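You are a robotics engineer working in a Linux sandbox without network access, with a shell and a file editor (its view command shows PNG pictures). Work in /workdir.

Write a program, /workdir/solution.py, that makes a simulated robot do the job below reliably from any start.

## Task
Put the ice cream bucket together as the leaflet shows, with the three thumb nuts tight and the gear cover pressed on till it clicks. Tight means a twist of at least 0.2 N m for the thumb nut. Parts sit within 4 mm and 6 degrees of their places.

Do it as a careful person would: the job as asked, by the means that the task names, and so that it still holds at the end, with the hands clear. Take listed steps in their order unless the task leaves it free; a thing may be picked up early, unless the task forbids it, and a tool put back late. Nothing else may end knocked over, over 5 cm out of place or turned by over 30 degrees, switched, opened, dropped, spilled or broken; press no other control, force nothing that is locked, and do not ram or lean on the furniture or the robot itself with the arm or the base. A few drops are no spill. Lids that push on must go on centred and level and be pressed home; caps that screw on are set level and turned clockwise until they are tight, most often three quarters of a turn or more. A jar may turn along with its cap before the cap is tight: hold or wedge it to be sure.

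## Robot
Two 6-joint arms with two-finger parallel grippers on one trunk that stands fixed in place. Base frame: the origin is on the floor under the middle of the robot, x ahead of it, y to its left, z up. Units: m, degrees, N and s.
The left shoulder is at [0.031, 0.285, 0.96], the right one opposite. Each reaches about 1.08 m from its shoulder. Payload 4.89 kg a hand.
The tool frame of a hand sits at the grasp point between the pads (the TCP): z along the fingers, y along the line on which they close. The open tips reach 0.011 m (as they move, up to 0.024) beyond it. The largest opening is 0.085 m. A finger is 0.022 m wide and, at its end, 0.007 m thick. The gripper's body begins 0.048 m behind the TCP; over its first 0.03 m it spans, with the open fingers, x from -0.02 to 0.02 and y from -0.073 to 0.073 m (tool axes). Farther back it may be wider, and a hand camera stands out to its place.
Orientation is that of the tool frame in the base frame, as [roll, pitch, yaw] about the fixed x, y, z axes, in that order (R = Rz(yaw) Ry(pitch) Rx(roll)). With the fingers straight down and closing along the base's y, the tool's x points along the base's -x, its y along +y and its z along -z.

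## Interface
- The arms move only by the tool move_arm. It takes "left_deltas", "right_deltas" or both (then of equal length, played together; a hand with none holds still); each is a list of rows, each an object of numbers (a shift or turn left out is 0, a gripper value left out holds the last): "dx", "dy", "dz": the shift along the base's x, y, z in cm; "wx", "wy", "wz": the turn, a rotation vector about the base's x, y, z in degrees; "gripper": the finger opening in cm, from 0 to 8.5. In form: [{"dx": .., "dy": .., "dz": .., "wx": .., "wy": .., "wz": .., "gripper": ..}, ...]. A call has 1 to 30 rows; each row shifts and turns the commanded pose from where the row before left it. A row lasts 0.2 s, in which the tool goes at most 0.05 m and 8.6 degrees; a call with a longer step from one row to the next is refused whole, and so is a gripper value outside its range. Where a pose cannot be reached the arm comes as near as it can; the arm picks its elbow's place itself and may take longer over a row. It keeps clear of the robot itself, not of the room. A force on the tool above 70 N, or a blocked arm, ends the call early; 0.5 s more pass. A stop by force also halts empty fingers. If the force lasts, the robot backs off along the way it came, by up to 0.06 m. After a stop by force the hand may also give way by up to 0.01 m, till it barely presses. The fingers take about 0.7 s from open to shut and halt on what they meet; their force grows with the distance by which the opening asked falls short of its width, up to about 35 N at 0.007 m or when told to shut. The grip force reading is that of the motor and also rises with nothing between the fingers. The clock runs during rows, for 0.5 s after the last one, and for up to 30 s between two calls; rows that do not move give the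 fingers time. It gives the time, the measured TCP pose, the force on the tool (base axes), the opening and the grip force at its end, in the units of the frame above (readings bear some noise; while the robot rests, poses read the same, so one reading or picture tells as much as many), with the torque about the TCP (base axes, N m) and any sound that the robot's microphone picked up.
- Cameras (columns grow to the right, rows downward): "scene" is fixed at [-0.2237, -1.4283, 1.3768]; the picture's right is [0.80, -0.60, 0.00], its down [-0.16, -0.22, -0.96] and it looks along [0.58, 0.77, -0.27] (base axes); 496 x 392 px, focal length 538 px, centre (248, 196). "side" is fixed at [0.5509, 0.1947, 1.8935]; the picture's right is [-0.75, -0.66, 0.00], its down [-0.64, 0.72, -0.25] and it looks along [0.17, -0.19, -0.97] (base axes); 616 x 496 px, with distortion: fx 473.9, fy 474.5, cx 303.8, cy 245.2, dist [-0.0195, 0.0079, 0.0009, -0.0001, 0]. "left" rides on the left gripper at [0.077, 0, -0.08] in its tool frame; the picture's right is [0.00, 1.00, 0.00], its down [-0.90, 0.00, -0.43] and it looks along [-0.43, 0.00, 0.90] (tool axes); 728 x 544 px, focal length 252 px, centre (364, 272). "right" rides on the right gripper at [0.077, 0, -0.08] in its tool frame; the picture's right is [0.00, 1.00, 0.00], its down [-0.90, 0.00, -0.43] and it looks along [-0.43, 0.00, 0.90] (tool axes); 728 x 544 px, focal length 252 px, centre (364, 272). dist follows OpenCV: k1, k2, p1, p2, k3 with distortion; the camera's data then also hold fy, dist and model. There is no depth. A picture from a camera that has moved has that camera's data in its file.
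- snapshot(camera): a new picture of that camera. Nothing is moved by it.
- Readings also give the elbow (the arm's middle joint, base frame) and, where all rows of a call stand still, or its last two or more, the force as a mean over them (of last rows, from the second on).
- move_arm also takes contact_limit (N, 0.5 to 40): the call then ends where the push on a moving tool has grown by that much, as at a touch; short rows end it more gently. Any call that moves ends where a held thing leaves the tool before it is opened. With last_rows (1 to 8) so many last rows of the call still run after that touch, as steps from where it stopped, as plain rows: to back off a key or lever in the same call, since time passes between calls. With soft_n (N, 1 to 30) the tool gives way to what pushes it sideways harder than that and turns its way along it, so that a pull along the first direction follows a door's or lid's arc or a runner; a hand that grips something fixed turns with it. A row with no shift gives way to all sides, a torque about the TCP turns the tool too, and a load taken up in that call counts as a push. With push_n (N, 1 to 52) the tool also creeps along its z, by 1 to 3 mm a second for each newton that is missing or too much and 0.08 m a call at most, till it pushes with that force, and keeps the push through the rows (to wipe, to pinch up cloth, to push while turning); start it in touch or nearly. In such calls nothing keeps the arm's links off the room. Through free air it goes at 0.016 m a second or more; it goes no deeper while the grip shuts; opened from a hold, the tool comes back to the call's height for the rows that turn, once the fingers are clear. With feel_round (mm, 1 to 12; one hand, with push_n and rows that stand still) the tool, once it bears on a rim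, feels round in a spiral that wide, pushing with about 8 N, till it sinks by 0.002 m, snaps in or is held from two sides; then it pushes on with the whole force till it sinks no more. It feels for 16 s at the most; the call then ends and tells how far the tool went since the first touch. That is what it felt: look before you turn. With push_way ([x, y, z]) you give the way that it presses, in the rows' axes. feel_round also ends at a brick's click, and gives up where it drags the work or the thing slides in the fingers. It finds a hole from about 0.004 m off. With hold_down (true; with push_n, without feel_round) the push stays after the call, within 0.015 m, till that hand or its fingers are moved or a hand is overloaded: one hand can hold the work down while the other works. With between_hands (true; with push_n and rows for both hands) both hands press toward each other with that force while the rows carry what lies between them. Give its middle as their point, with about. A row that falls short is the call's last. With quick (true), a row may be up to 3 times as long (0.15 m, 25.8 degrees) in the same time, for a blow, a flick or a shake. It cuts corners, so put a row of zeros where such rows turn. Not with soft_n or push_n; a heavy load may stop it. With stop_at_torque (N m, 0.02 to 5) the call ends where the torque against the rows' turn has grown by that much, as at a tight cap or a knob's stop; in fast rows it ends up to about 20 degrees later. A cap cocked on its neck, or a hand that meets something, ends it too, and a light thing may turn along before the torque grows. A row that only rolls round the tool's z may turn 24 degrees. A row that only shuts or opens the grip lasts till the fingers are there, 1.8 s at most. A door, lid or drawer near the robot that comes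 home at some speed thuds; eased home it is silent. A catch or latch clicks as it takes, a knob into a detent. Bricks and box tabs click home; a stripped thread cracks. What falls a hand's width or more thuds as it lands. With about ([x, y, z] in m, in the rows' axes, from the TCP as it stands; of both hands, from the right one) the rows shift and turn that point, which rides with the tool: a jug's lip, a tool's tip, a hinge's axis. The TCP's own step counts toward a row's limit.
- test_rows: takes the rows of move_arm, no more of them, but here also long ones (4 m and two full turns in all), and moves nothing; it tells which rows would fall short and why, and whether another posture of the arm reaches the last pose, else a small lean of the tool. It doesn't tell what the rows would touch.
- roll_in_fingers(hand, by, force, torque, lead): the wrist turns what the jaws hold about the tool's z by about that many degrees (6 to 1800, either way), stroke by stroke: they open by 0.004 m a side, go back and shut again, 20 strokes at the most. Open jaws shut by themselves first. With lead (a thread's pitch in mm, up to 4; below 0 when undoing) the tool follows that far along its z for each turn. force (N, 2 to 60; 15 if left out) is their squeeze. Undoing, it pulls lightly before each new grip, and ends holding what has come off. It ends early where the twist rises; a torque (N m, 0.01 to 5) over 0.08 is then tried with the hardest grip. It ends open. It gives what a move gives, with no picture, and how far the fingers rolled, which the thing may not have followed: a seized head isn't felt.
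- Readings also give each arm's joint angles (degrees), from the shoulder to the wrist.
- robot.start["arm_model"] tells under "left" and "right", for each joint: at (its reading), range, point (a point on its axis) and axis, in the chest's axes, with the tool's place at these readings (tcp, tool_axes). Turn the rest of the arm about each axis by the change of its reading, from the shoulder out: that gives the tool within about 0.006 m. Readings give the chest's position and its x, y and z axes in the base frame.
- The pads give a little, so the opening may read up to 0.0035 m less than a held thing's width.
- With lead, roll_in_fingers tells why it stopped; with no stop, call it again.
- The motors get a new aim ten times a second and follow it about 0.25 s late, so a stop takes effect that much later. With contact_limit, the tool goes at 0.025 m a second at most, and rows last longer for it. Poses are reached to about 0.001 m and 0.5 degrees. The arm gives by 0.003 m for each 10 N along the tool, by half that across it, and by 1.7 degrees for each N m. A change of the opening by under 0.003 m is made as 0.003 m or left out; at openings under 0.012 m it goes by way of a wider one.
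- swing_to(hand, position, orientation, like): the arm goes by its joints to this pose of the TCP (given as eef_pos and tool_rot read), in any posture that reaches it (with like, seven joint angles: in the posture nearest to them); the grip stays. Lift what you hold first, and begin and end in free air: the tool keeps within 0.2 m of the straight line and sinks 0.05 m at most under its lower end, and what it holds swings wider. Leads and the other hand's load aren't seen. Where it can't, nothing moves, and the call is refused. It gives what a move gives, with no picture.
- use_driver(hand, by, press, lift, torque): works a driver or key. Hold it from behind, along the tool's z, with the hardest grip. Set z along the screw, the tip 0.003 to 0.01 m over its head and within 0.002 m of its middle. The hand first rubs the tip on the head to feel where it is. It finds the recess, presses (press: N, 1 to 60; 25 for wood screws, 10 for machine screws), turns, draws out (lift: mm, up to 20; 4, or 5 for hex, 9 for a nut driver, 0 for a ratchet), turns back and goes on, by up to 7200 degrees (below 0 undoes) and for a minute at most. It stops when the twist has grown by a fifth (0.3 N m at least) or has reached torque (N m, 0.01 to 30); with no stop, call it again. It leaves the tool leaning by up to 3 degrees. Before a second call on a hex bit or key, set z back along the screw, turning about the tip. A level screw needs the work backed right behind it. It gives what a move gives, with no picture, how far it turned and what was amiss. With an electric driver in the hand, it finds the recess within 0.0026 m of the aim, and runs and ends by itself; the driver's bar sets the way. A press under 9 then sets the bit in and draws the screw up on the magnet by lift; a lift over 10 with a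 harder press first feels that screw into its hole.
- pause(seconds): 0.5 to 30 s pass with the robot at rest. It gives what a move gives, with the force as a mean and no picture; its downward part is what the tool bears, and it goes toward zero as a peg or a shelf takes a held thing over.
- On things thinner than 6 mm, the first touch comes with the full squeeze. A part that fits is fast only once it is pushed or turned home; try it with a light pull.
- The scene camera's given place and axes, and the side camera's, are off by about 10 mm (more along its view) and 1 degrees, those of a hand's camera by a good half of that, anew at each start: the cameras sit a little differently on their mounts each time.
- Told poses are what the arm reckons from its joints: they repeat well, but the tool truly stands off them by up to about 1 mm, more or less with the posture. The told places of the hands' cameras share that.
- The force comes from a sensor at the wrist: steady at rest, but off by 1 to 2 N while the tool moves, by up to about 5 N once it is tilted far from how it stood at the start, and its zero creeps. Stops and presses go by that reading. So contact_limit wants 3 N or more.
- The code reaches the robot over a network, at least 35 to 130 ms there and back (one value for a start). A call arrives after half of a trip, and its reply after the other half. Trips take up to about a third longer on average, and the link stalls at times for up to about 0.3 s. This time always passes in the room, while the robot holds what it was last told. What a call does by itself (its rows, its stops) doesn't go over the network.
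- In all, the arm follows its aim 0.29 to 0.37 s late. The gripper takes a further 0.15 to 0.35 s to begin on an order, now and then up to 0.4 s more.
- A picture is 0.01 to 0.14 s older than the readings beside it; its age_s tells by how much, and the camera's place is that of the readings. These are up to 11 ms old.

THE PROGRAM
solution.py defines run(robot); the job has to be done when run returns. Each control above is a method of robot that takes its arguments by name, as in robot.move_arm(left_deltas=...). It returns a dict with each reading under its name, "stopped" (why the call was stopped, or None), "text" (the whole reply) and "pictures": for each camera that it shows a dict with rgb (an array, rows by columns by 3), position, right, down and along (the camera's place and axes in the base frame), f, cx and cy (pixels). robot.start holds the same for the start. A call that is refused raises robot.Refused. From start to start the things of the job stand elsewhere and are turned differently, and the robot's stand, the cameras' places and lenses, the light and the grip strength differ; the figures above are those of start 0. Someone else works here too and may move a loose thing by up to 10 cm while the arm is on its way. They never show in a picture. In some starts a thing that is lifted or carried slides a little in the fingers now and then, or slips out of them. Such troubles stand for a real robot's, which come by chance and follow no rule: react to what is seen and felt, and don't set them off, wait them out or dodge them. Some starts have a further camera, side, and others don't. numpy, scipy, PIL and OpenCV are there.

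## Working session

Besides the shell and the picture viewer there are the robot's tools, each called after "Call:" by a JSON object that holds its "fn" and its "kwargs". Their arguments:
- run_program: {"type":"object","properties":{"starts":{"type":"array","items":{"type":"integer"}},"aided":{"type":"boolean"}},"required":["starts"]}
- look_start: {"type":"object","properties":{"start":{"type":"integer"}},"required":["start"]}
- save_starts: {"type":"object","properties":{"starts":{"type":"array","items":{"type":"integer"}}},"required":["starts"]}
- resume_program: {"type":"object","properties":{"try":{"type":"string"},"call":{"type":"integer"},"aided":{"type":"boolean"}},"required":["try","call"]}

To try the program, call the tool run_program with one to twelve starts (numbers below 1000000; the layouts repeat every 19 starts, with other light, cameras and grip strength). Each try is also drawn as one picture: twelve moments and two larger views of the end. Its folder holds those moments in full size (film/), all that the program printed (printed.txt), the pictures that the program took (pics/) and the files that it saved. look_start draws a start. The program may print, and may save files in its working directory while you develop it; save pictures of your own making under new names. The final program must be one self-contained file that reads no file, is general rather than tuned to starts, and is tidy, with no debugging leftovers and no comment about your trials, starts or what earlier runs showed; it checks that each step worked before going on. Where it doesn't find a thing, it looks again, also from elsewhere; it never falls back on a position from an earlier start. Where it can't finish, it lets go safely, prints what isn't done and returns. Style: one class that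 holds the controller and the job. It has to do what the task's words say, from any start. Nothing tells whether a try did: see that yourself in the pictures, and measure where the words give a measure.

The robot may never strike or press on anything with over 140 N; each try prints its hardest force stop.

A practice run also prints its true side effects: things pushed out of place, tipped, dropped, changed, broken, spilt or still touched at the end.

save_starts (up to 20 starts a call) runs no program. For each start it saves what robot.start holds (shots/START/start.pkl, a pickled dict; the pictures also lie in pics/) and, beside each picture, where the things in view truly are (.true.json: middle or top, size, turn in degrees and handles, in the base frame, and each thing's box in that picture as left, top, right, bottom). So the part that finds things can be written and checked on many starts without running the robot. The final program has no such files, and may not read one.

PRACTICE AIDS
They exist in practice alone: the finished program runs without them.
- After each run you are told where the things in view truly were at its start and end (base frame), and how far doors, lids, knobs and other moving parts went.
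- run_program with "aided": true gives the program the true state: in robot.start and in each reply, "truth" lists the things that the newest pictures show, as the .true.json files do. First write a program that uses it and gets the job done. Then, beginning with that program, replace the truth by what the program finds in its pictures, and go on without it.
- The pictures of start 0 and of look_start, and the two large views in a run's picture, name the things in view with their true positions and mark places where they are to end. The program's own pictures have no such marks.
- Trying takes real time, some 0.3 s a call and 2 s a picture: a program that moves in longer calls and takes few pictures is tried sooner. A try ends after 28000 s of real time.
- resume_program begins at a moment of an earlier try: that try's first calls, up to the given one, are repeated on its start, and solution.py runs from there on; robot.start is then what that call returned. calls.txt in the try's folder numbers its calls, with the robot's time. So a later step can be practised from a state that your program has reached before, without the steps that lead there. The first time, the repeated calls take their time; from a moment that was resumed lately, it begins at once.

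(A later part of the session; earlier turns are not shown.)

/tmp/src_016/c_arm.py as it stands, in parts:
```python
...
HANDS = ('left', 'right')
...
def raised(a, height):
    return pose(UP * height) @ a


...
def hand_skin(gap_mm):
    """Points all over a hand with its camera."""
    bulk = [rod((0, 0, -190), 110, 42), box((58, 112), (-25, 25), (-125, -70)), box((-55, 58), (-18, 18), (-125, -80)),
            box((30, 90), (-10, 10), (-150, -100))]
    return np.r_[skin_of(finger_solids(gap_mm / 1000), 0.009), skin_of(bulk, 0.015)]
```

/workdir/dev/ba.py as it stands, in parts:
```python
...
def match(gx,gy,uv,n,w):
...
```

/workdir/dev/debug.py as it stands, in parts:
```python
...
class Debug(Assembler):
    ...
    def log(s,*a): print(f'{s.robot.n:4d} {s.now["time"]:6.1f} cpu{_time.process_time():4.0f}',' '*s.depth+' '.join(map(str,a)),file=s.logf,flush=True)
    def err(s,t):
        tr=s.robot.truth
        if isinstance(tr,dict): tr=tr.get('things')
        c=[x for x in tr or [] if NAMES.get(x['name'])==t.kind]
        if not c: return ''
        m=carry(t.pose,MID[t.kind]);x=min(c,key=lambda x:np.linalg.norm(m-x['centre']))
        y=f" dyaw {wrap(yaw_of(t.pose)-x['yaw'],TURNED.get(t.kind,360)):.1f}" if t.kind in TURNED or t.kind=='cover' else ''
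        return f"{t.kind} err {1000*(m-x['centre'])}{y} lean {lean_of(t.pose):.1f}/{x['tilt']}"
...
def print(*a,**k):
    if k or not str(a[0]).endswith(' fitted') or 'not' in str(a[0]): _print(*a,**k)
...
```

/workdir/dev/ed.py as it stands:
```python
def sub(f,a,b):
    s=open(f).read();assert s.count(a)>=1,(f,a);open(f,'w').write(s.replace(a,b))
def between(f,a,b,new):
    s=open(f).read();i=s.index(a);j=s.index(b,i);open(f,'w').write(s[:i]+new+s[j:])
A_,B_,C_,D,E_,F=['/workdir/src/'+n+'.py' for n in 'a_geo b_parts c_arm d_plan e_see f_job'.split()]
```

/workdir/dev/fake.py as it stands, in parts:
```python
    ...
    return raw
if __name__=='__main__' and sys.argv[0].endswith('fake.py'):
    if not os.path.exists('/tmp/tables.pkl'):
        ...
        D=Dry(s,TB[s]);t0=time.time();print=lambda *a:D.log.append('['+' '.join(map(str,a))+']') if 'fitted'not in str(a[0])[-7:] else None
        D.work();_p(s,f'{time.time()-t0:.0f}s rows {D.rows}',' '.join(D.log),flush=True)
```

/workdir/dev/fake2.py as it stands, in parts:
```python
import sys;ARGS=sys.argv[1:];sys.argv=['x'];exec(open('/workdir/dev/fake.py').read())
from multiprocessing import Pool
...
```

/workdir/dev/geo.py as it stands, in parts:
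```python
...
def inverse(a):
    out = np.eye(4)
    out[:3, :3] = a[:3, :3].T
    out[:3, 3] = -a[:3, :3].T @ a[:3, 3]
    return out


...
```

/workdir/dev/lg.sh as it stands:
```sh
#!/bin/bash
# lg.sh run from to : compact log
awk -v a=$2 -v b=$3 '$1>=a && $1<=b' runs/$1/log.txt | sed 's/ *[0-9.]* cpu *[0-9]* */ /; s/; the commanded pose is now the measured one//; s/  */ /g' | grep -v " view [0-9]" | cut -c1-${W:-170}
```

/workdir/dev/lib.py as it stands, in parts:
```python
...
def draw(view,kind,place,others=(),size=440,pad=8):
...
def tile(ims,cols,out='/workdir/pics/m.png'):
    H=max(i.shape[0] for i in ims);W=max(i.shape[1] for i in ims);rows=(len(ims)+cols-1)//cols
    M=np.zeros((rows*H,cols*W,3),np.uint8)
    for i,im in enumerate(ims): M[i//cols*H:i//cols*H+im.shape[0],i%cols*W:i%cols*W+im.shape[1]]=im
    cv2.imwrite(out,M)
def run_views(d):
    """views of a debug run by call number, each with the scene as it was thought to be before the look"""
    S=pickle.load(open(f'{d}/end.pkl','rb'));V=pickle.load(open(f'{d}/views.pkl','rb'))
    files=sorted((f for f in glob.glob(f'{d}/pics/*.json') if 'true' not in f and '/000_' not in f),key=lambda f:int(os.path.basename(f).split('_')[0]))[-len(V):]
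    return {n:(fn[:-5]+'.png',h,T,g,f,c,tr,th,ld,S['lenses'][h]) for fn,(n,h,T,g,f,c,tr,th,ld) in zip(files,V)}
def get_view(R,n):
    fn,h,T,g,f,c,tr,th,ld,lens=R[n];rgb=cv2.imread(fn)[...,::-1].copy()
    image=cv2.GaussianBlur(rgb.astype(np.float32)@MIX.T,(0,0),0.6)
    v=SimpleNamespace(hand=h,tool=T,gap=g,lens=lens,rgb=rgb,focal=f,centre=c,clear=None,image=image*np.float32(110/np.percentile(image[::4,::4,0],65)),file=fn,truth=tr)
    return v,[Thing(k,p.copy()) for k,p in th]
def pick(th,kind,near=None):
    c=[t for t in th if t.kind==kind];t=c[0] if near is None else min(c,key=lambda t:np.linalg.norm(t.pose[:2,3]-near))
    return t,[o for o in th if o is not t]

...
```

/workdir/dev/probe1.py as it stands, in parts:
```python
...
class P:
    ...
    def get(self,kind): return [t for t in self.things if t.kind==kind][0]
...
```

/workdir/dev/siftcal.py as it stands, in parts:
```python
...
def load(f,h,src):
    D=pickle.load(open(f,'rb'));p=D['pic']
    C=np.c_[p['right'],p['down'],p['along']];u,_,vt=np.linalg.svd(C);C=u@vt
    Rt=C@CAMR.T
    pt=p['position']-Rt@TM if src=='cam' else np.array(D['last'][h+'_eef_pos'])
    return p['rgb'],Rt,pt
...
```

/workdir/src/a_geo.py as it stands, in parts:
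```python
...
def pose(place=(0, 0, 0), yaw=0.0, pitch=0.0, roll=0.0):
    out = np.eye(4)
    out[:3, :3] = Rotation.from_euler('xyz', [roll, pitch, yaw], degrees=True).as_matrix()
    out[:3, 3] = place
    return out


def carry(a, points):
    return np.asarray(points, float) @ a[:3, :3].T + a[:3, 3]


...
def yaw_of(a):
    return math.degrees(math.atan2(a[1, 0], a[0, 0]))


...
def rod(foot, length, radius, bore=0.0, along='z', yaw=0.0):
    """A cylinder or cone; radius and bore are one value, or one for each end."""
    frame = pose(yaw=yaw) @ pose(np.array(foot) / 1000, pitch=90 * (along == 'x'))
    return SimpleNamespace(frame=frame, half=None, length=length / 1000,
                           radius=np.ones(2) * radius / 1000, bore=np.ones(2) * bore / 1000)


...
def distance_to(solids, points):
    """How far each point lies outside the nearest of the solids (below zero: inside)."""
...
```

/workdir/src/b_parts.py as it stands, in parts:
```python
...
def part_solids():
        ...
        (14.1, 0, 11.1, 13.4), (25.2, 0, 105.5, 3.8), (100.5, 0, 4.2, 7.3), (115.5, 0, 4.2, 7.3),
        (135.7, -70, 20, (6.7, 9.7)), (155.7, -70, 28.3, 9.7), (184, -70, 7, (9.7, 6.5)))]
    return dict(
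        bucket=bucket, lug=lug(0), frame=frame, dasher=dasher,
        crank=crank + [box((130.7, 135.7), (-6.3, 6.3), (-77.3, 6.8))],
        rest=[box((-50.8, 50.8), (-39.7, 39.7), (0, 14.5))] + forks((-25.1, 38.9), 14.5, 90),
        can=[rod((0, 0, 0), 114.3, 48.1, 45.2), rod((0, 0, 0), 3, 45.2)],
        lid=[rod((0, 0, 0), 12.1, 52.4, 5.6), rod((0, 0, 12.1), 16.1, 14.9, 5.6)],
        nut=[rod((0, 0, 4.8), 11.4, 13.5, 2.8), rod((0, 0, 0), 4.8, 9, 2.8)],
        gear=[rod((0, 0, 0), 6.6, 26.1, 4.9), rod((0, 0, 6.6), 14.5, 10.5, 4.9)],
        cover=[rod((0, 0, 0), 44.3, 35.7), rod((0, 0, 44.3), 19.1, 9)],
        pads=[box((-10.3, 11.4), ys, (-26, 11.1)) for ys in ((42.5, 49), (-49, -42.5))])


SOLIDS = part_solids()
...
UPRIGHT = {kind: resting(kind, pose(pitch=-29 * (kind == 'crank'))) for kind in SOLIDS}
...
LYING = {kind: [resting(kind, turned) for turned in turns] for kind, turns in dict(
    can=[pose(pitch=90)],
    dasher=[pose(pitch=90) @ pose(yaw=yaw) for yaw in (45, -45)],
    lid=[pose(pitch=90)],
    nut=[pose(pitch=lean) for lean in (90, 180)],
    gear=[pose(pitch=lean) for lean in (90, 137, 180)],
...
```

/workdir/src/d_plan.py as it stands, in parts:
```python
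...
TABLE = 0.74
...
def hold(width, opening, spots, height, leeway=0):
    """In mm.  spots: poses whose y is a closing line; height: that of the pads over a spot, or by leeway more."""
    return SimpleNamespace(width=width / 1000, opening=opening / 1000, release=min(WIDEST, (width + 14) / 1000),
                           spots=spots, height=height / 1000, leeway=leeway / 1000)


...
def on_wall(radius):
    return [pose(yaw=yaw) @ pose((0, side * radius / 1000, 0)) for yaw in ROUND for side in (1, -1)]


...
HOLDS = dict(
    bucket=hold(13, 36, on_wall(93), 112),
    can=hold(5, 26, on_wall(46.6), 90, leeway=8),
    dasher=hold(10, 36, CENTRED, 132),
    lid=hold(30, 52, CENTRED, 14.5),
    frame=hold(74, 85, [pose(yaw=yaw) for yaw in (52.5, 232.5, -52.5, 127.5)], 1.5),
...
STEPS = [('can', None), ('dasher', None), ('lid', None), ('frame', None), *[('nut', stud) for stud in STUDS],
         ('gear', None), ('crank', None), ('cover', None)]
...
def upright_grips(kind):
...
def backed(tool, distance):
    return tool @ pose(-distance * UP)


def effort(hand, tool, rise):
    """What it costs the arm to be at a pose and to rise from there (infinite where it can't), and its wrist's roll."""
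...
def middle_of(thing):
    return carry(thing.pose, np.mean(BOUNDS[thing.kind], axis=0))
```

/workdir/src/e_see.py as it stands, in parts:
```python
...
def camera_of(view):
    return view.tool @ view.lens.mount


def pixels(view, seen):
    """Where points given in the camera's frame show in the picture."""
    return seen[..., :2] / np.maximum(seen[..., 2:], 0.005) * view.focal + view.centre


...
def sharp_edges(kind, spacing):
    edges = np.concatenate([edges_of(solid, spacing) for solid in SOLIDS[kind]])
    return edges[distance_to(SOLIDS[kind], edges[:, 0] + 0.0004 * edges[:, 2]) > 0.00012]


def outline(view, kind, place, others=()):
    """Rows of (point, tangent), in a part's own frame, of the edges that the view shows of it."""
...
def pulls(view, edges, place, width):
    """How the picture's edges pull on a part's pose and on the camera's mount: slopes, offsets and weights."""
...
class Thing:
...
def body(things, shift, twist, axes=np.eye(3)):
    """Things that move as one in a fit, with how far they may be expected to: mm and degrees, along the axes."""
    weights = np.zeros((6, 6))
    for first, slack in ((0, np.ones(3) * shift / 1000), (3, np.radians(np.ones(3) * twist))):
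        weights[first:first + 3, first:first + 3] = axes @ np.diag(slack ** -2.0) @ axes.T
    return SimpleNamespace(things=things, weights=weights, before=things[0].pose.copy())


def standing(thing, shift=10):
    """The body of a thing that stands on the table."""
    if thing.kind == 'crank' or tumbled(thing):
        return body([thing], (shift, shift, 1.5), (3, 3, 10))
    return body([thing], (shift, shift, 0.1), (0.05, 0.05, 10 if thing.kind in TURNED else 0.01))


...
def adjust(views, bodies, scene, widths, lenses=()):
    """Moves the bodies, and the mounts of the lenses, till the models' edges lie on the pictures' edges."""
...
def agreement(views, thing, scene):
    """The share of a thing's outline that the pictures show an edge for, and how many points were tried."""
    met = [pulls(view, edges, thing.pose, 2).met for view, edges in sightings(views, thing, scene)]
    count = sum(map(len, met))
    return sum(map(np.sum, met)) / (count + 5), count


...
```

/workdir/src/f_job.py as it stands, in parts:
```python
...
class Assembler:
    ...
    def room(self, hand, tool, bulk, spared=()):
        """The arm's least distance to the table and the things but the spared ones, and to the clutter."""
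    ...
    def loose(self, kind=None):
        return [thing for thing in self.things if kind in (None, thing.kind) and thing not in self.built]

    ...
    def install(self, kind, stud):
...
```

View /workdir/pics/m.png

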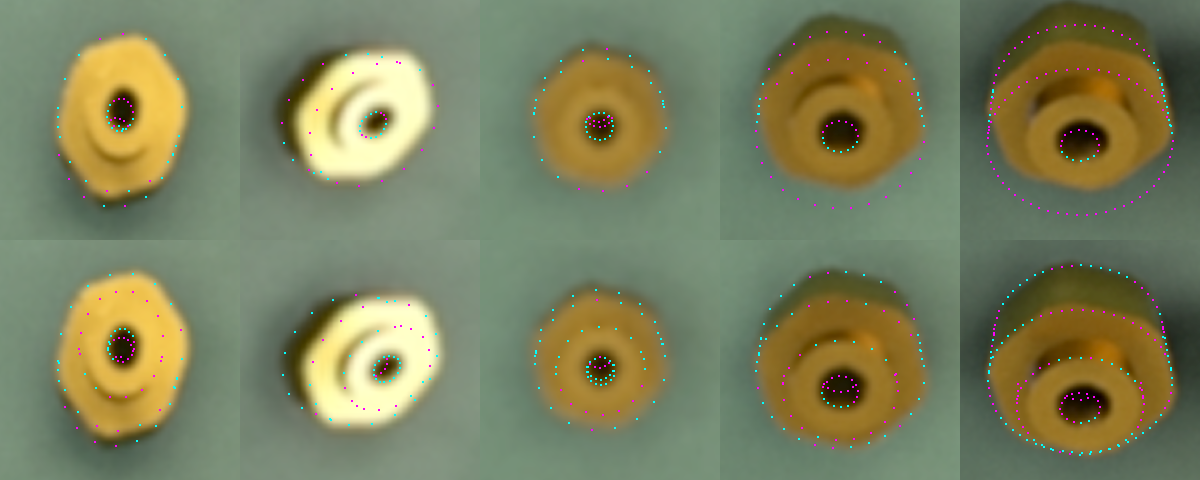

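```bash
cd /workdir; cat > /tmp/a.py <<'E'
exec(open('/workdir/dev/lib.py').read())
R=run_views('runs/017_start58')
cases=[]
for n,near,ly in [(308,(.62,.44),2),(310,(.62,.44),2),(312,(.62,.44),2),(314,(.62,.44),2),(369,(.676,.2),2),(371,(.676,.2),2),(373,(.676,.2),2),(388,(.676,.2),1),(390,(.676,.2),1),(392,(.676,.2),1),(424,(.676,.2),0),(426,(.676,.2),0),(440,(.69,.13),0),(442,(.69,.13),0),(456,(.676,.2),0),(458,(.676,.2),0)]:
    v,th=get_view(R,n);t,oth=pick(th,'nut',near)
    p=t.pose if ly==1 else pose((*middle_of(t)[:2],TABLE))@([UPRIGHT['nut']]+LYING['nut'])[ly]
    cases.append((n,v,p,ly))
def setm(q):
    SOLIDS['nut']=[rod((0,0,q[1]),q[3]-q[1],q[2],q[4]),rod((0,0,0),q[1],q[0],q[4])];sharp_edges.cache_clear()
def score(q,show=0):
    setm(q);s=[];ims=[]
    for n,v,p,ly in cases:
        x=Thing('nut',p.copy());adjust([v],[standing(x)],[],(6,4,3,2,2))
        E=outline(v,'nut',x.pose);pl=pulls(v,E,x.pose,2);s.append(pl.weights.mean())
        if show: ims.append(draw(v,'nut',x.pose,size=240))
    if show: tile(ims[1:],5);print(np.array(s))
    return np.mean(s)
q=np.array([7.5,4.8,13.5,16.2,3.2]);best=score(q);print(score([9,4.8,13.5,16.2,2.8]),best)
for st in (0.5,0.25,0.25):
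    for k in range(5):
        for sg in (1,-1):
            while True:
                r=q.copy();r[k]+=sg*st;s=score(r)
                if s>best+1e-4: q,best=r,s
                else: break
    print(q,best)
score(q,1)
E
python /tmp/a.py
```

```text
0.2915814218616921 0.2937144840490921
[ 7.5  4.8 13.5 16.7  2.7] 0.3079755743153761
[ 7.75  4.8  13.5  16.7   2.95] 0.3176456080883317
[ 7.75  4.8  13.5  16.7   2.95] 0.3176456080883317
[0.39 0.22 0.23 0.18 0.41 0.34 0.34 0.34 0.27 0.31 0.38 0.32 0.35 0.31 0.38 0.31]
```

View /workdir/pics/m.png

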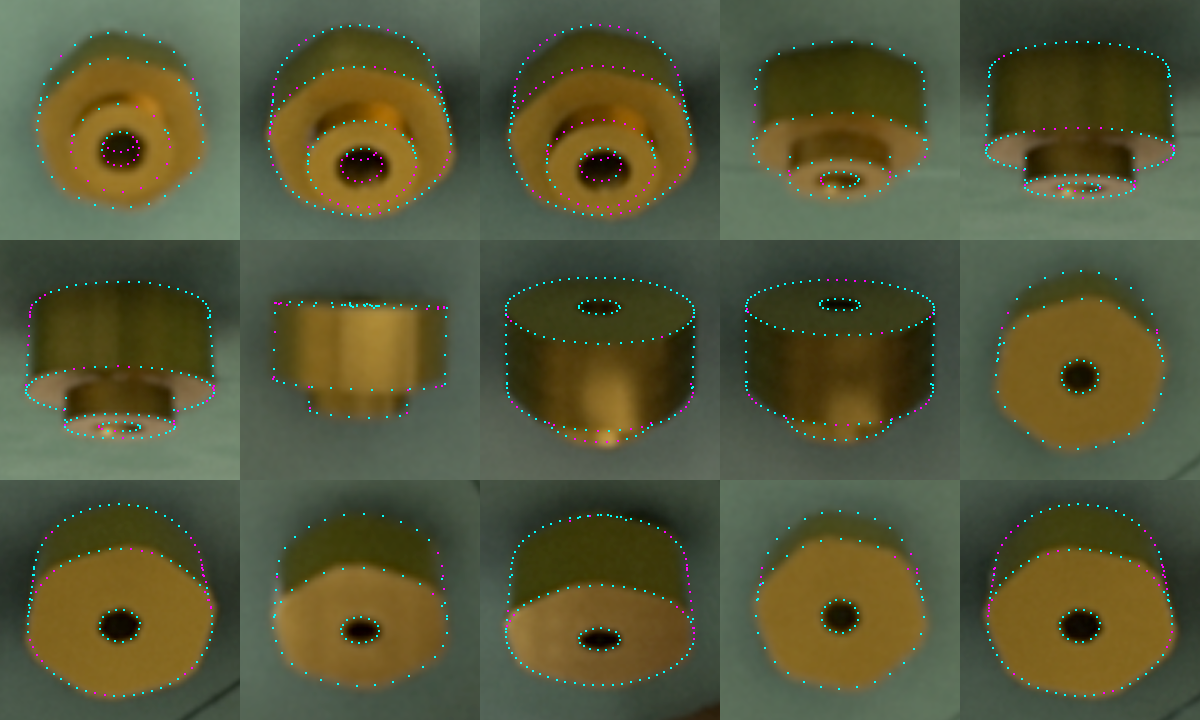

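```bash
cd /workdir; python - <<'E'
exec(open('dev/ed.py').read())
sub(B_,"nut=[rod((0, 0, 4.8), 11.4, 13.5, 2.8), rod((0, 0, 0), 4.8, 9, 2.8)]","nut=[rod((0, 0, 4.8), 11.6, 13.5, 2.9), rod((0, 0, 0), 4.8, 7.7, 2.9)]")
E
cat > /tmp/a.py <<'E'
exec(open('/workdir/dev/lib.py').read())
import re
from multiprocessing import Pool
def one(d):
    R=run_views(d);out=[]
    for l in open(d+'/log.txt'):
        m=re.match(r' *(\d+) .*CHECK.*True.*nut err.*lean ([\d.]+)/(\d+)',l)
        if not m or int(m[3]) not in (0,180): continue
        n=int(m[1])
        if n not in R: continue
        v,th=get_view(R,n);t=min((t for t in th if t.kind=='nut'),key=lambda t:np.linalg.norm((t.pose-v.tool)[:2,3]));oth=[o for o in th if o is not t];r=[]
        for ly in (UPRIGHT['nut'],LYING['nut'][1]):
            x=Thing('nut',pose((*middle_of(t)[:2],TABLE))@ly);adjust([v],[body([x],(3,3,0.1),0.05)],oth,(5,4,3,2,2));r.append(agreement([v],x,oth)[0])
        out.append((int(m[3]),np.linalg.norm(camera_of(v)[:3,3]-t.pose[:3,3]),*r,n))
    return out
with Pool(2) as p: A=np.array(sum(p.map(one,sorted(glob.glob('runs/017_*'))),[]))
for lo,hi in ((0,.13),(.13,.22),(.22,.4)):
    B=A[(A[:,1]>lo)&(A[:,1]<hi)];U=B[B[:,0]==0]
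    print(lo,hi,len(U),'upright share pct',np.percentile(U[:,2],[0,5,50]),'diff',np.percentile(U[:,2]-U[:,3],[0,5,50]));print(B[B[:,0]==180][:,2:])
E
python /tmp/a.py
```

```text
0 0.13 23 upright share pct [0.59 0.6  0.69] diff [0.43 0.44 0.52]
[[  0.26   0.54 270.  ]
 [  0.24   0.59 272.  ]
 [  0.2    0.69 371.  ]
 [  0.2    0.71 373.  ]]
0.13 0.22 92 upright share pct [0.65 0.71 0.82] diff [0.36 0.43 0.53]
[[  0.35   0.54 268.  ]
 [  0.38   0.61 282.  ]
 [  0.41   0.62 287.  ]
 [  0.27   0.49 289.  ]
 [  0.35   0.55 310.  ]
 [  0.3    0.58 312.  ]
 [  0.34   0.54 314.  ]
 [  0.39   0.65 361.  ]
 [  0.27   0.78 369.  ]]
0.22 0.4 52 upright share pct [0.06 0.59 0.64] diff [-0.05 -0.03  0.02]
[[  0.63   0.7  266.  ]
 [  0.64   0.73 285.  ]
 [  0.58   0.77 308.  ]
 [  0.51   0.69 367.  ]]
```

```bash
cd /workdir; export W=170; dev/lg.sh 017_start52 262 345 | grep -v "line_up\|ASM\|let_go\|lift"
```

```text
 262 move_arm r 15 [584.8 236.2 974.1] gap 85.3 F [-0.1 0.1 0.2] 
 263 > search_near nut
 263 > fit nut -75.0
 263 > shift_aside nut
 263 > take nut left tilt 0 cost 32
 263 > park
 264 move_arm r 24 [ 449.8 -498.8 1080.7] gap 85.3 F [0.4 0.5 0.9] 
 265 move_arm l 10 [588.9 367.2 984. ] gap 46.4 F [-1.1 0.3 0.9] 
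 266 CHECK 0.61/61 True moved [0.8 0.9 0. ] nut err [ 0.3 -0.3 0.5] lean 0.0/180
 267 move_arm l 11 [590.5 367.2 819.2] gap 46.4 F [-1. 0. 1.4] 
 268 CHECK 0.46/66 True moved [-1.4 -0.5 -0.8] nut err [-1.2 -0.8 -0.3] lean 0.1/180
 269 move_arm l 15 {'contact_limit': 6} [588.8 367.8 768. ] gap 46.4 F [-1.1 0. 1.2] 
 270 CHECK 0.48/118 True moved [-0.1 -0.2 -1.8] nut err [-1.3 -1. -2.1] lean 0.1/180
 271 move_arm l 5 {'contact_limit': 6} [588.6 366.5 766. ] gap 46.4 F [-1.2 -0.1 1.1] 
 272 CHECK 0.63/118 True moved [ 1.2 -0.1 -1.5] nut err [-0.1 -1.1 -3.7] lean 0.1/180
 273 move_arm l 1 [588.6 366.5 766.1] gap 27.2 F [-1.4 0.1 1.5] 
 274 move_arm l 9 [588.5 366.5 815.5] gap 27.2 F [-1. 0.3 0.1] 
 275 LOAD 0.54/75 moved [-0. 0.3 -0. ] [0.1 0.1 0. ] nut err [ 0.1 -0.3 -4.6] lean 0.2/180
 275 > set_down
 276 move_arm l 19 [673.2 224.6 810.3] gap 27.2 F [-0.7 0.1 0.8] 
 277 LOAD 0.60/76 moved [ 0.1 -0.1 0. ] [0.1 0.1 0. ] nut err [-0.9 -0.1 -4.6] lean 0.2/180
 278 move_arm l 11 {'contact_limit': 5} [674.1 225.8 777.9] gap 27.2 F [-1.1 0.1 0.6] 
 279 move_arm l 12 {'contact_limit': 4} [673.4 225.6 766.2] gap 27.2 F [-0.9 0.2 1.7] stopped in row 8 (left hand): the force on the tool changed by as much as was asked;
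 280 move_arm l 1 [673.3 225.6 766.1] gap 40.0 F [-1.1 0.1 1.5] 
 281 move_arm l 8 [673.3 225.5 811.4] gap 40.0 F [-1.2 0. 0.7] 
 282 CHECK 0.42/66 True moved [-1.5 0.7 -1.2] nut err [-1.5 0.7 -0.7] lean 0.0/180
 282 > fit nut -75.0
 282 > take nut right tilt 0 cost 41
 282 > park
 283 move_arm l 19 [ 450.6 499.6 1079.8] gap 84.8 F [-1. -0.1 1. ] 
 284 move_arm r 23 [662.1 214.7 985.2] gap 46.4 F [0.4 0.5 0.2] 
 285 CHECK 0.65/58 True moved [ 0.8 -0.8 0. ] nut err [-0.7 -0.1 -0.7] lean 0.0/180
 286 move_arm r 10 [674.3 225.4 818. ] gap 46.4 F [0.3 0.2 0.5] 
 287 CHECK 0.58/66 True moved [-0.2 0.2 -1.3] nut err [-0.9 0.1 -2. ] lean 0.1/180
 288 move_arm r 15 {'contact_limit': 6} [674.5 225.5 765.9] gap 46.4 F [0.1 0.6 0.6] 
 289 CHECK 0.48/66 True moved [-0.5 0.4 -0. ] nut err [-1.4 0.5 -2. ] lean 0.1/180
 290 move_arm r 1 [674.5 225.6 765.8] gap 27.2 F [0.4 0.8 0.9] 
 291 move_arm r 9 [674.6 225.7 816.2] gap 27.2 F [ 0.6 0.3 -0.3] 
 292 LOAD 0.38/43 moved [0.8 0. 0.1] [0. 0.3 0. ] nut err [-1.2 0.7 -2.8] lean 0.4/180
 292 > insert -75.0 -60.00000000000002
 293 move_arm r 20 [732.8 52.8 991.1] gap 0.0 F [0.5 0. 0.9] stopped in row 10 (right hand): the held thing left the tool heard: thud
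 293 !! Mishap the nut slipped out of the fingers
 293 > free_hand
 294 move_arm r 1 [733. 52.5 991.2] gap 22.0 F [0.6 0.2 0.2] 
 295 move_arm r 8 [ 732.9 52.6 1036.3] gap 22.0 F [0.1 0.2 0.6] 
 295 > find_again nut
 296 move_arm r 6 [707.3 76.1 973.7] gap 84.8 F [0.6 0.5 0.5] 
 298 move_arm r 15 [703.4 38.6 974.5] gap 84.8 F [0.4 0.4 0.3] 
 299 > search_near nut
 299 > fit nut -75.0
 299 > shift_aside nut
 299 > bring_bucket_near nut
 299 > pull_bucket
 299 > take bucket left tilt 20 cost 75
 299 > park
 300 move_arm r 20 [ 450.5 -501.2 1080.3] gap 84.8 F [0.1 0.4 0.6] 
 301 move_arm l 18 [712.2 55.4 988.8] gap 35.6 F [-0.9 0.6 2.8] 
 303 move_arm l 7 [713.6 53.6 925.4] gap 35.6 F [-1.2 0.3 3.1] 
 305 move_arm l 15 {'contact_limit': 6} [730.4 58.3 878.2] gap 35.6 F [-1.2 0.5 3.3] 
 307 move_arm l 1 [730.2 58.8 878.2] gap 14.0 F [-3. 2.4 3.1] 
 308 move_arm l 30 {'contact_limit': 25} [674.1 189.8 879.7] gap 13.2 F [ 3.6 -8.5 4.4] 
 309 move_arm l 5 {'contact_limit': 25} [672.3 194.6 879.8] gap 13.2 F [ 2.2 -8.7 5.6] 
 310 move_arm l 1 [672.3 194.5 879.9] gap 26.8 F [-1. -0.1 2.9] 
 311 move_arm l 8 [656.5 194.7 920.3] gap 26.8 F [-1. 0.1 3. ] 
 311 > find_again bucket
 312 move_arm l 9 [660.9 96.7 976.4] gap 85.3 F [-1.3 0.1 1. ] 
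 314 move_arm l 15 [673.6 132.4 977. ] gap 85.3 F [-1.2 0. 1.1] 
 315 > search_near bucket
 315 > fit nut -75.0
 315 > shift_aside nut
 315 > take nut right tilt 30 cost 60
 315 > park
 316 move_arm l 16 [ 450.3 499.5 1080.3] gap 85.3 F [-1.4 0.1 0.9] 
 317 move_arm r 25 [ 727.8 -110.2 985.5] gap 44.0 F [-0.6 1.1 0.3] 
 318 > search_near nut
 318 CHECK 0.05/54 True moved [0. 0. 0.] nut err [ 117.2 -225.6 -158.7] lean 89.9/0
 318 !! Mishap the nut is not where it was
 318 > free_hand
 319 move_arm r 1 [ 727.8 -110.2 985.5] gap 58.0 F [-0.4 0.9 0.1] 
 320 move_arm r 8 [ 713.3 -115.5 1024.4] gap 58.0 F [-0.3 2. -1. ] 
 320 > find_again nut
 321 move_arm r 9 [ 736.4 -106.9 973. ] gap 85.3 F [-0.1 0.6 0. ] 
 323 move_arm r 15 [702.6 -89.9 973. ] gap 85.3 F [0.7 0. 0.5] 
 324 > search_near nut
 325 move_arm r 14 [ 675.2 -118.3 972.8] gap 85.3 F [0.5 0.3 1. ] 
 326 > search_near nut
 327 move_arm r 15 [ 693.3 -151.9 973.2] gap 85.3 F [-0.2 0.5 0.6] 
 328 > search_near nut
 329 move_arm r 14 [ 731. -145.8 973.4] gap 85.3 F [0.1 0.1 0.4] 
 330 > search_near nut
 330 > park
 331 move_arm r 23 [ 450.3 -499.2 1079.4] gap 85.3 F [ 0.6 0.6 -0.1] 
 332 move_arm l 10 [ 599.5 349.9 1119.3] gap 85.3 F [-1.3 0.2 1.3] 
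 334 move_arm l 11 [ 840.4 420. 1080.3] gap 85.3 F [-1.5 0.2 2.2] 
 336 move_arm l 12 [ 840.3 120.2 1080.4] gap 85.3 F [-1.3 0.4 2.8] 
 338 move_arm l 8 [ 719.9 20.1 1049.6] gap 85.3 F [-1.5 0.2 1.4] 
 340 move_arm l 18 [ 760.6 179.9 1030.3] gap 85.3 F [-1.5 0.1 1.4] 
 342 move_arm l 27 [ 760.7 400.9 1030.1] gap 85.3 F [-1.7 -0.2 1.1] 
 344 move_arm l 13 [ 800.7 249.2 1049.6] gap 85.3 F [-1.5 0. 1.1] 
 345 > park
```

```bash
cd /workdir; cat > /tmp/a.py <<'E'
exec(open('/workdir/dev/lib.py').read())
R=run_views('runs/017_start52');print([n for n in R if 290<n<320])
ims=[]
for n in (297,299,302,315):
    v,th=get_view(R,n)
    tr=v.truth;tr=tr.get('things') if isinstance(tr,dict) else tr
    print(n,[(t['centre'],t['tilt']) for t in tr if t['name']=='thumb nut'],[np.round(t.pose[:3,3],3) for t in th if t.kind=='nut'])
    im=v.rgb[...,::-1].copy()
    for t in tr:
        if t['name']=='thumb nut':
            uv=pixels(v,carry(inverse(camera_of(v)),t['centre']));cv2.circle(im,tuple(int(x) for x in uv),22,(0,255,0),1)
    v2,th2=get_view(R,302)
    for t in th2:
        if t.kind=='nut':
            uv=pixels(v,carry(inverse(camera_of(v)),middle_of(t)));cv2.circle(im,tuple(int(x) for x in uv),26,(255,0,255),1)
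    ims.append(im)
tile(ims,2)
E
python /tmp/a.py
```

```text
[292, 297, 299, 302, 304, 306, 313, 315, 318]
297 [([0.717, 0.161, 0.754], 90), ([0.786, 0.082, 0.912], 0), ([0.648, -0.034, 0.912], 0)] [array([ 0.65, -0.03,  0.9 ]), array([0.79, 0.08, 0.9 ]), array([0.73, 0.05, 0.9 ])]
299 [([0.717, 0.161, 0.754], 90), ([0.786, 0.082, 0.912], 0), ([0.648, -0.034, 0.912], 0)] [array([ 0.65, -0.03,  0.9 ]), array([0.79, 0.08, 0.9 ]), array([0.73, 0.05, 0.9 ])]
302 [([0.717, 0.161, 0.754], 90), ([0.786, 0.082, 0.912], 0), ([0.648, -0.034, 0.912], 0)] [array([ 0.65, -0.03,  0.9 ]), array([0.79, 0.08, 0.9 ]), array([ 0.7 , -0.13,  0.75])]
315 [([0.707, 0.204, 0.754], 93), ([0.729, 0.217, 0.912], 0), ([0.591, 0.103, 0.912], 0)] [array([0.59, 0.1 , 0.9 ]), array([0.73, 0.22, 0.9 ]), array([ 0.7 , -0.13,  0.75])]
```

View /workdir/pics/m.png

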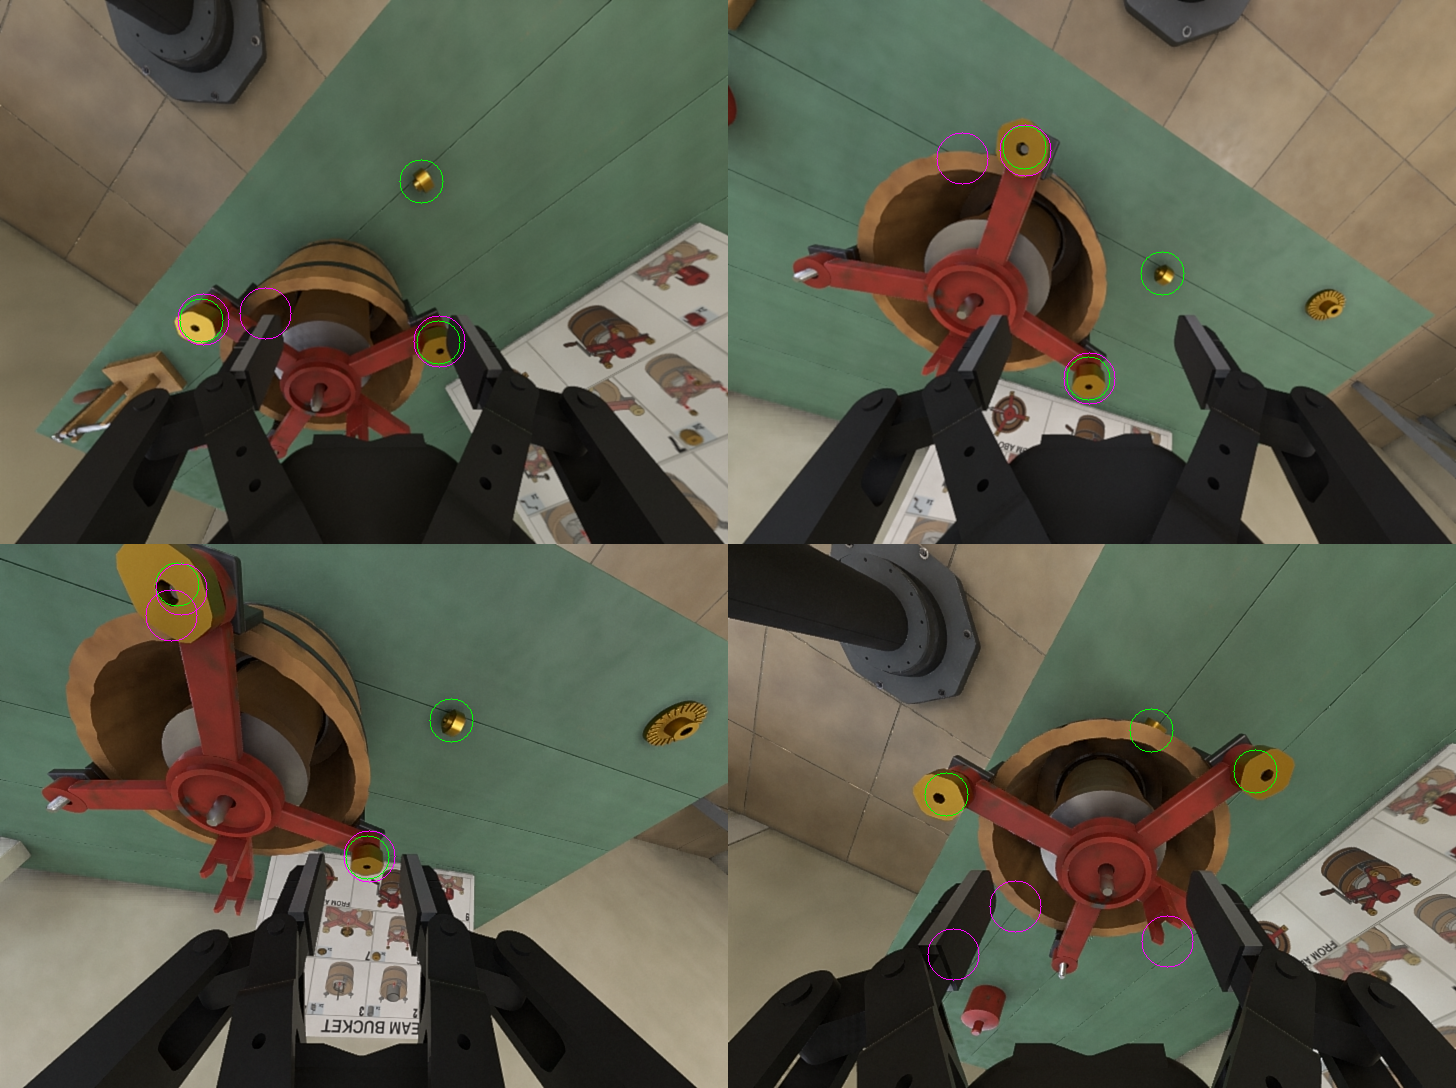

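```bash
cd /workdir; export W=170; grep -n "FOUND bucket\|pull_bucket\|take bucket" runs/017_start53/log.txt; dev/lg.sh 017_start53 50 82 | grep -v "line_up\|let_go\|lift" | head -50; grep ASM runs/017_start53/log.txt | awk '{print $1, $0}' | sed 's/ .*moved/ moved/' | awk 'NR%6==0' | cut -c1-120; dev/lg.sh 017_start53 215 223
```

```text
34:  30   59.9 cpu  35  FOUND bucket [878.8  22.  740.6] 93 bucket err [ 0.3 -1.   1.1] dyaw -0.3 lean 0.1/0
105:  63  154.9 cpu  41  > pull_bucket
106:  63  154.9 cpu  44   > take bucket left tilt 10 cost 46
414: 222  607.7 cpu  63    > pull_bucket
 50 move_arm l 9 [707.9 170. 819.1] gap 46.4 F [ 0.6 -0.5 0.6] 
 51 CHECK 0.77/66 True moved [ 0.6 -0.1 0. ] nut err [ 0.4 -0.7 0.6] lean 0.0/0
 52 move_arm l 15 {'contact_limit': 6} [708.1 168.8 768.4] gap 46.4 F [ 0.6 -0.9 0.7] 
 53 CHECK 0.67/118 True moved [ 0.3 -0.2 0. ] nut err [ 0.7 -0.8 0.6] lean 0.0/0
 54 move_arm l 1 [708.2 168.8 768.5] gap 26.4 F [ 0.5 -0.7 0.6] 
 55 move_arm l 9 [707.9 168.7 817.8] gap 26.4 F [ 0.8 -0.7 -0.6] 
 56 LOAD 0.73/70 moved [-0.2 0.1 -0. ] [ 0.1 -0.4 0. ] nut err [ 0.6 -1.2 0. ] lean 0.5/1
 56 > set_down
 57 move_arm l 16 [724.8 249.2 809.2] gap 26.4 F [ 0.2 -0.4 0.7] 
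 58 LOAD 0.75/70 moved [-0.1 0. -0. ] [ 0.1 -0.3 0. ] nut err [ 0.3 -0.7 0.5] lean 0.8/1
 59 move_arm l 11 {'contact_limit': 5} [724.4 249.7 775.9] gap 26.4 F [-0.4 -0.4 -0.2] 
 60 move_arm l 12 {'contact_limit': 4} [724.8 249.8 768.4] gap 26.4 F [-0.2 -0.6 1.5] stopped in row 6 (left hand): the force on the tool changed by as much as was asked;
 61 move_arm l 1 [724.8 249.8 768.4] gap 40.8 F [-0.2 -0.4 1.1] 
 62 move_arm l 8 [725.1 250.4 813.1] gap 40.8 F [ 0. -0.5 0.1] 
 63 CHECK 0.79/66 True moved [-0.5 -0.6 0. ] nut err [ 0.5 -1.6 0.5] lean 0.0/0
 63 > pull_bucket
 63 > take bucket left tilt 10 cost 46
 64 move_arm l 17 [800.9 74.8 964. ] gap 35.5 F [ 0.2 -1. 0.5] 
 65 ASM buc 0.75/580 moved [-1. -0.2 -0.5] [-0.2 0.2 0.3] bucket err [-0.4 -1. 0.6] dyaw 0.0 lean 0.2/0
 66 move_arm l 7 [800.5 74.4 926.9] gap 35.5 F [ 0.1 -1.2 0.7] 
 67 ASM buc 0.72/482 moved [0.1 0.2 0.1] [-0. 0. 0.] bucket err [-0.2 -0.7 0.7] dyaw 0.0 lean 0.2/0
 68 move_arm l 14 {'contact_limit': 6} [796.2 67.9 877.9] gap 35.5 F [ 0.3 -0.7 -0.1] 
 69 ASM buc 0.56/287 moved [0.4 0.7 0.2] [ 0.1 -0.1 0.1] bucket err [ 0.1 -0.2 0.9] dyaw 0.2 lean 0.1/0
 70 move_arm l 1 [796.6 67.5 878.3] gap 13.9 F [-0.2 -0.6 0.3] 
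 71 move_arm l 30 {'contact_limit': 25} [658.4 106.6 880.6] gap 13.9 F [ 6. -1.1 1.3] 
 72 move_arm l 4 {'contact_limit': 25} [658.1 106.7 880.6] gap 13.9 F [ 5.2 -2.2 4.6] 
 73 move_arm l 1 [658.2 106.9 880.7] gap 27.2 F [ 0.3 -0.9 0.3] 
 74 move_arm l 8 [658.3 114.8 922.8] gap 27.2 F [ 0.1 -0.7 -0.3] 
 74 > find_again bucket
 75 move_arm l 8 [726.6 21.1 953.4] gap 85.2 F [ 0.1 -0.1 0.2] 
 77 move_arm l 15 [708.8 56.5 953.9] gap 85.2 F [ 0.5 -0.3 0. ] 
 78 > search_near bucket
 78 > fit can None
 78 > take can right tilt 0 cost 42
 78 > park
 79 move_arm l 18 [ 449.3 500.1 1079.6] gap 85.2 F [ 0.1 -0.3 0.4] 
 80 move_arm r 18 [ 913.8 -211.7 963. ] gap 26.4 F [-1. -0.6 -0.3] 
 81 CHECK 0.80/293 True moved [-0.1 0.6 -0. ] can err [1.2 0.2 0.6] lean 0.0/0
 82 move_arm r 8 [ 913.7 -211.6 903.8] gap 26.4 F [-1.2 0. -0.3] 
94 moved [-0.1  0.1 -0.1] [ 0. -0.  0.] bucket err [ 0.5 -0.4  0.6] dyaw -0.1 lean 0.0/0
109 moved [-0.5 -0.6 -0.1] [ 0.1 -0.   0.1] bucket err [ 0.  -1.1  0.8] dyaw -0.2 lean 0.1/0
133 moved [0.1 0.6 0. ] [-0.1 -0.1  0.1] bucket err [ 0.1 -0.8  0.8] dyaw -0.1 lean 0.1/0
154 moved [ 0.  0. -0.] [ 0. -0. -0.] bucket err [-0.3 -1.3  0.3] dyaw -0.2 lean 0.2/0
180 moved [0.1 0.3 0. ] [-0.  -0.   0.1] bucket err [-1.  -2.2  0.8] dyaw -0.1 lean 0.0/0
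195 moved [-0.7  0.5 -0.3] [-0.  -0.2  0.1] bucket err [-1.4 -0.6  0.5] dyaw 0.3 lean 0.1/0
222 moved [-0.5 -0.5  0.5] [-0.2 -0.1  0.3] bucket err [-1.  -1.7  0.7] dyaw -0.1 lean 0.2/0
 215 roll_in_fingers l 0 {'hand': 'left', 'by': 1080, 'lead': 1.0, 'torque': 0.35} [628.6 83.2 935.7] gap 41.1 F [-0.1 0.1 0.7] 
 216 roll_in_fingers l 0 {'hand': 'left', 'by': 1080, 'lead': 1.0, 'torque': 0.35} [628.6 83.5 936.5] gap 40.8 F [ 0.4 -0.3 0.8] the twist at the wrist rose to the torque
 216 > let_go
 217 move_arm l 1 [628.6 83.6 936.4] gap 54.7 F [ 0.3 -0.3 0.5] 
 218 move_arm l 8 [628. 83.6 981.3] gap 54.7 F [-0.2 -0.3 0.4] 
 218 > confirm nut 75.0
 219 move_arm l 5 [607.2 88.1 973.7] gap 85.2 F [0.4 0. 0.5] 
 221 move_arm l 14 [627.3 104.9 973.4] gap 85.2 F [ 0.1 -0.1 0.2] 
 222 ASM buc 0.85/426 can 0.69/24 das 0.38/47 lid 0.58/105 fra 0.47/528 moved [-0.7 0.4 -0. ] [-0. -0. -0.5] bucket err [-0.4 -1.5 0.1] dyaw -0.4 lean 0.0/0
 222 ASM buc 0.76/440 can 0.50/39 das 0.02/52 lid 0.24/69 fra 0.28/533 moved [-0.5 -0.5 0.5] [-0.2 -0.1 0.3] bucket err [-1. -1.7 0.7] dyaw -0.1 lean 0.2/0
 222 SITS [-0.2 -0.2 2. ] [-0.3 0.1 0.2] nut err [-1.7 -0.8 2.1] lean 0.3/0
 222 > fit nut 180.0
 222 > shift_aside nut
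 222 > bring_bucket_near nut
 222 > pull_bucket
 222 !! Impasse the bucket can not be taken by its rim
 222 > park
 223 move_arm l 17 [ 448.8 500. 1080.4] gap 85.2 F [ 0.1 -0.1 0.1] 
```

```bash
cd /workdir; cat > dev/fake3.py <<'E'
# dry run from a saved state: fake3.py run_dir stateN
import sys;ARGS=sys.argv[1:];sys.argv=['x'];exec(open('/workdir/dev/fake.py').read())
def from_state(d,name,cls=Dry):
    S=pickle.load(open(f'{d}/{name}.pkl','rb'));D=cls(20,S['table']);D.things=[Thing(k,p) for k,p in S['things']];D.built=[D.things[i] for i in S['built']];return D
if __name__=='__main__' and ARGS:
    _p=print;D=from_state(*ARGS[:2]);t0=time.time();print=lambda *a:D.log.append('['+' '.join(map(str,a))+']')
    try:
        for kind,stud in STEPS[len(D.built)-1:]: D.install(kind,stud)
    except Exception as e: D.log.append(repr(e))
    _p(f'{time.time()-t0:.0f}s',' '.join(D.log))
E
cat > /tmp/a.py <<'E'
import sys;sys.argv=['x'];exec(open('/workdir/dev/fake3.py').read())
D=from_state('runs/017_start53','state6')
nut=min(D.loose('nut'),key=lambda t:t.pose[1,3]);print(nut.pose[:3,3])
res=[]
for hand in HANDS:
    for grip,tilt in upright_grips('nut'):
        tool=nut.pose@grip
        if effort(hand,tool,0.05)[0]<math.inf:
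            r=[(min(D.room(hand,near,hand_skin(46),[x for x in D.things if x is not o])[0] for near in (tool,raised(tool,.04),backed(tool,.04))),o.kind) for o in D.things if o is not nut and np.linalg.norm((o.pose-nut.pose)[:2,3])<0.3]
            res.append((min(r)[0],hand,tilt,round(yaw_of(tool)),[(round(1000*a),k) for a,k in sorted(r)[:3]]))
for r in sorted(res,key=lambda r:-r[0])[:8]: print(r)
E
python /tmp/a.py
```

```text
[ 0.71 -0.1   0.74]
(np.float64(0.0019962822166222083), 'right', 40, -15, [(2, 'bucket'), (3, 'crank'), (9, 'rest')])
(np.float64(0.0019962822166222083), 'right', 40, 165, [(2, 'bucket'), (3, 'crank'), (9, 'rest')])
(np.float64(0.0017165845640394698), 'left', 0, -75, [(2, 'rest'), (2, 'crank'), (4, 'frame')])
(np.float64(0.0017165845640394698), 'right', 0, -75, [(2, 'rest'), (2, 'crank'), (4, 'frame')])
(np.float64(0.0006517871385705309), 'left', 60, -15, [(1, 'bucket'), (8, 'crank'), (19, 'rest')])
(np.float64(0.0006517871385705309), 'right', 60, -15, [(1, 'bucket'), (8, 'crank'), (19, 'rest')])
(np.float64(-0.0014927745324041508), 'left', 50, -15, [(-1, 'bucket'), (3, 'crank'), (22, 'rest')])
(np.float64(-0.0014927745324041508), 'right', 50, -15, [(-1, 'bucket'), (3, 'crank'), (22, 'rest')])
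```

```bash
cd /workdir; cat > /tmp/a.py <<'E'
import sys;sys.argv=['x'];exec(open('/workdir/dev/fake3.py').read())
for st in ('state6','state10'):
  D=from_state('runs/017_start54',st);D.things=list(D.built);b=D.built[0]
  for h,o in ((112,36),(120,36),(120,30),(124,28)):
    HOLDS['bucket']=hold(13,o,on_wall(93.5),h);upright_grips.cache_clear();best={}
    for grip,tilt in upright_grips('bucket'):
        if tilt<=30:
            a=round(math.degrees(math.atan2(grip[1,3],grip[0,3]))/15)*15%360
            P=np.concatenate([carry(b.pose@g,hand_skin(o)) for g in (grip,raised(grip,.04),backed(grip,.04))])
            r=min(distance_to(SOLIDS[t.kind],carry(inverse(t.pose),P)).min() for t in D.built[1:])
            best[a]=max(best.get(a,-1),r)
    print(st,h,o,' '.join('%d:%.0f'%(a,1000*best[a]) for a in sorted(best)))
E
python /tmp/a.py
```

```text
state6 112 36 0:-4 15:-1 30:1 45:-1 60:-2 90:2 105:2 120:1 135:1 150:2 165:1 195:1 210:4 225:2 240:2 255:4 270:1 300:-2 315:-2 330:1 345:-1
state6 120 36 0:-4 15:4 30:3 45:2 60:1 90:3 105:8 120:7 135:7 150:8 165:6 195:6 210:9 225:8 240:8 255:9 270:7 300:-0 315:2 330:5 345:6
state6 120 30 0:-4 15:3 30:4 45:2 60:-1 90:3 105:10 120:9 135:8 150:9 165:5 195:6 210:11 225:9 240:9 255:11 270:6 300:-0 315:1 330:5 345:6
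state6 124 28 0:-4 15:2 30:5 45:4 60:2 90:3 105:12 120:12 135:12 150:12 165:5 195:6 210:14 225:13 240:13 255:14 270:7 300:1 315:5 330:6 345:6
state10 112 36 0:-4 15:-1 30:-0 45:-1 60:-2 90:2 105:2 120:1 135:1 150:2 165:1 195:1 210:4 225:2 240:2 255:4 270:1 300:-3 315:-2 330:-1 345:-1
state10 120 36 0:-4 15:4 30:2 45:-1 60:-0 90:3 105:8 120:7 135:7 150:8 165:3 195:4 210:9 225:8 240:8 255:9 270:5 300:-0 315:0 330:1 345:6
state10 120 30 0:-4 15:3 30:3 45:-0 60:-1 90:3 105:10 120:9 135:8 150:9 165:3 195:4 210:11 225:9 240:9 255:11 270:4 300:-0 315:-0 330:3 345:6
state10 124 28 0:-4 15:2 30:3 45:2 60:1 90:3 105:12 120:12 135:12 150:12 165:3 195:2 210:14 225:13 240:13 255:14 270:4 300:1 315:3 330:4 345:6
```

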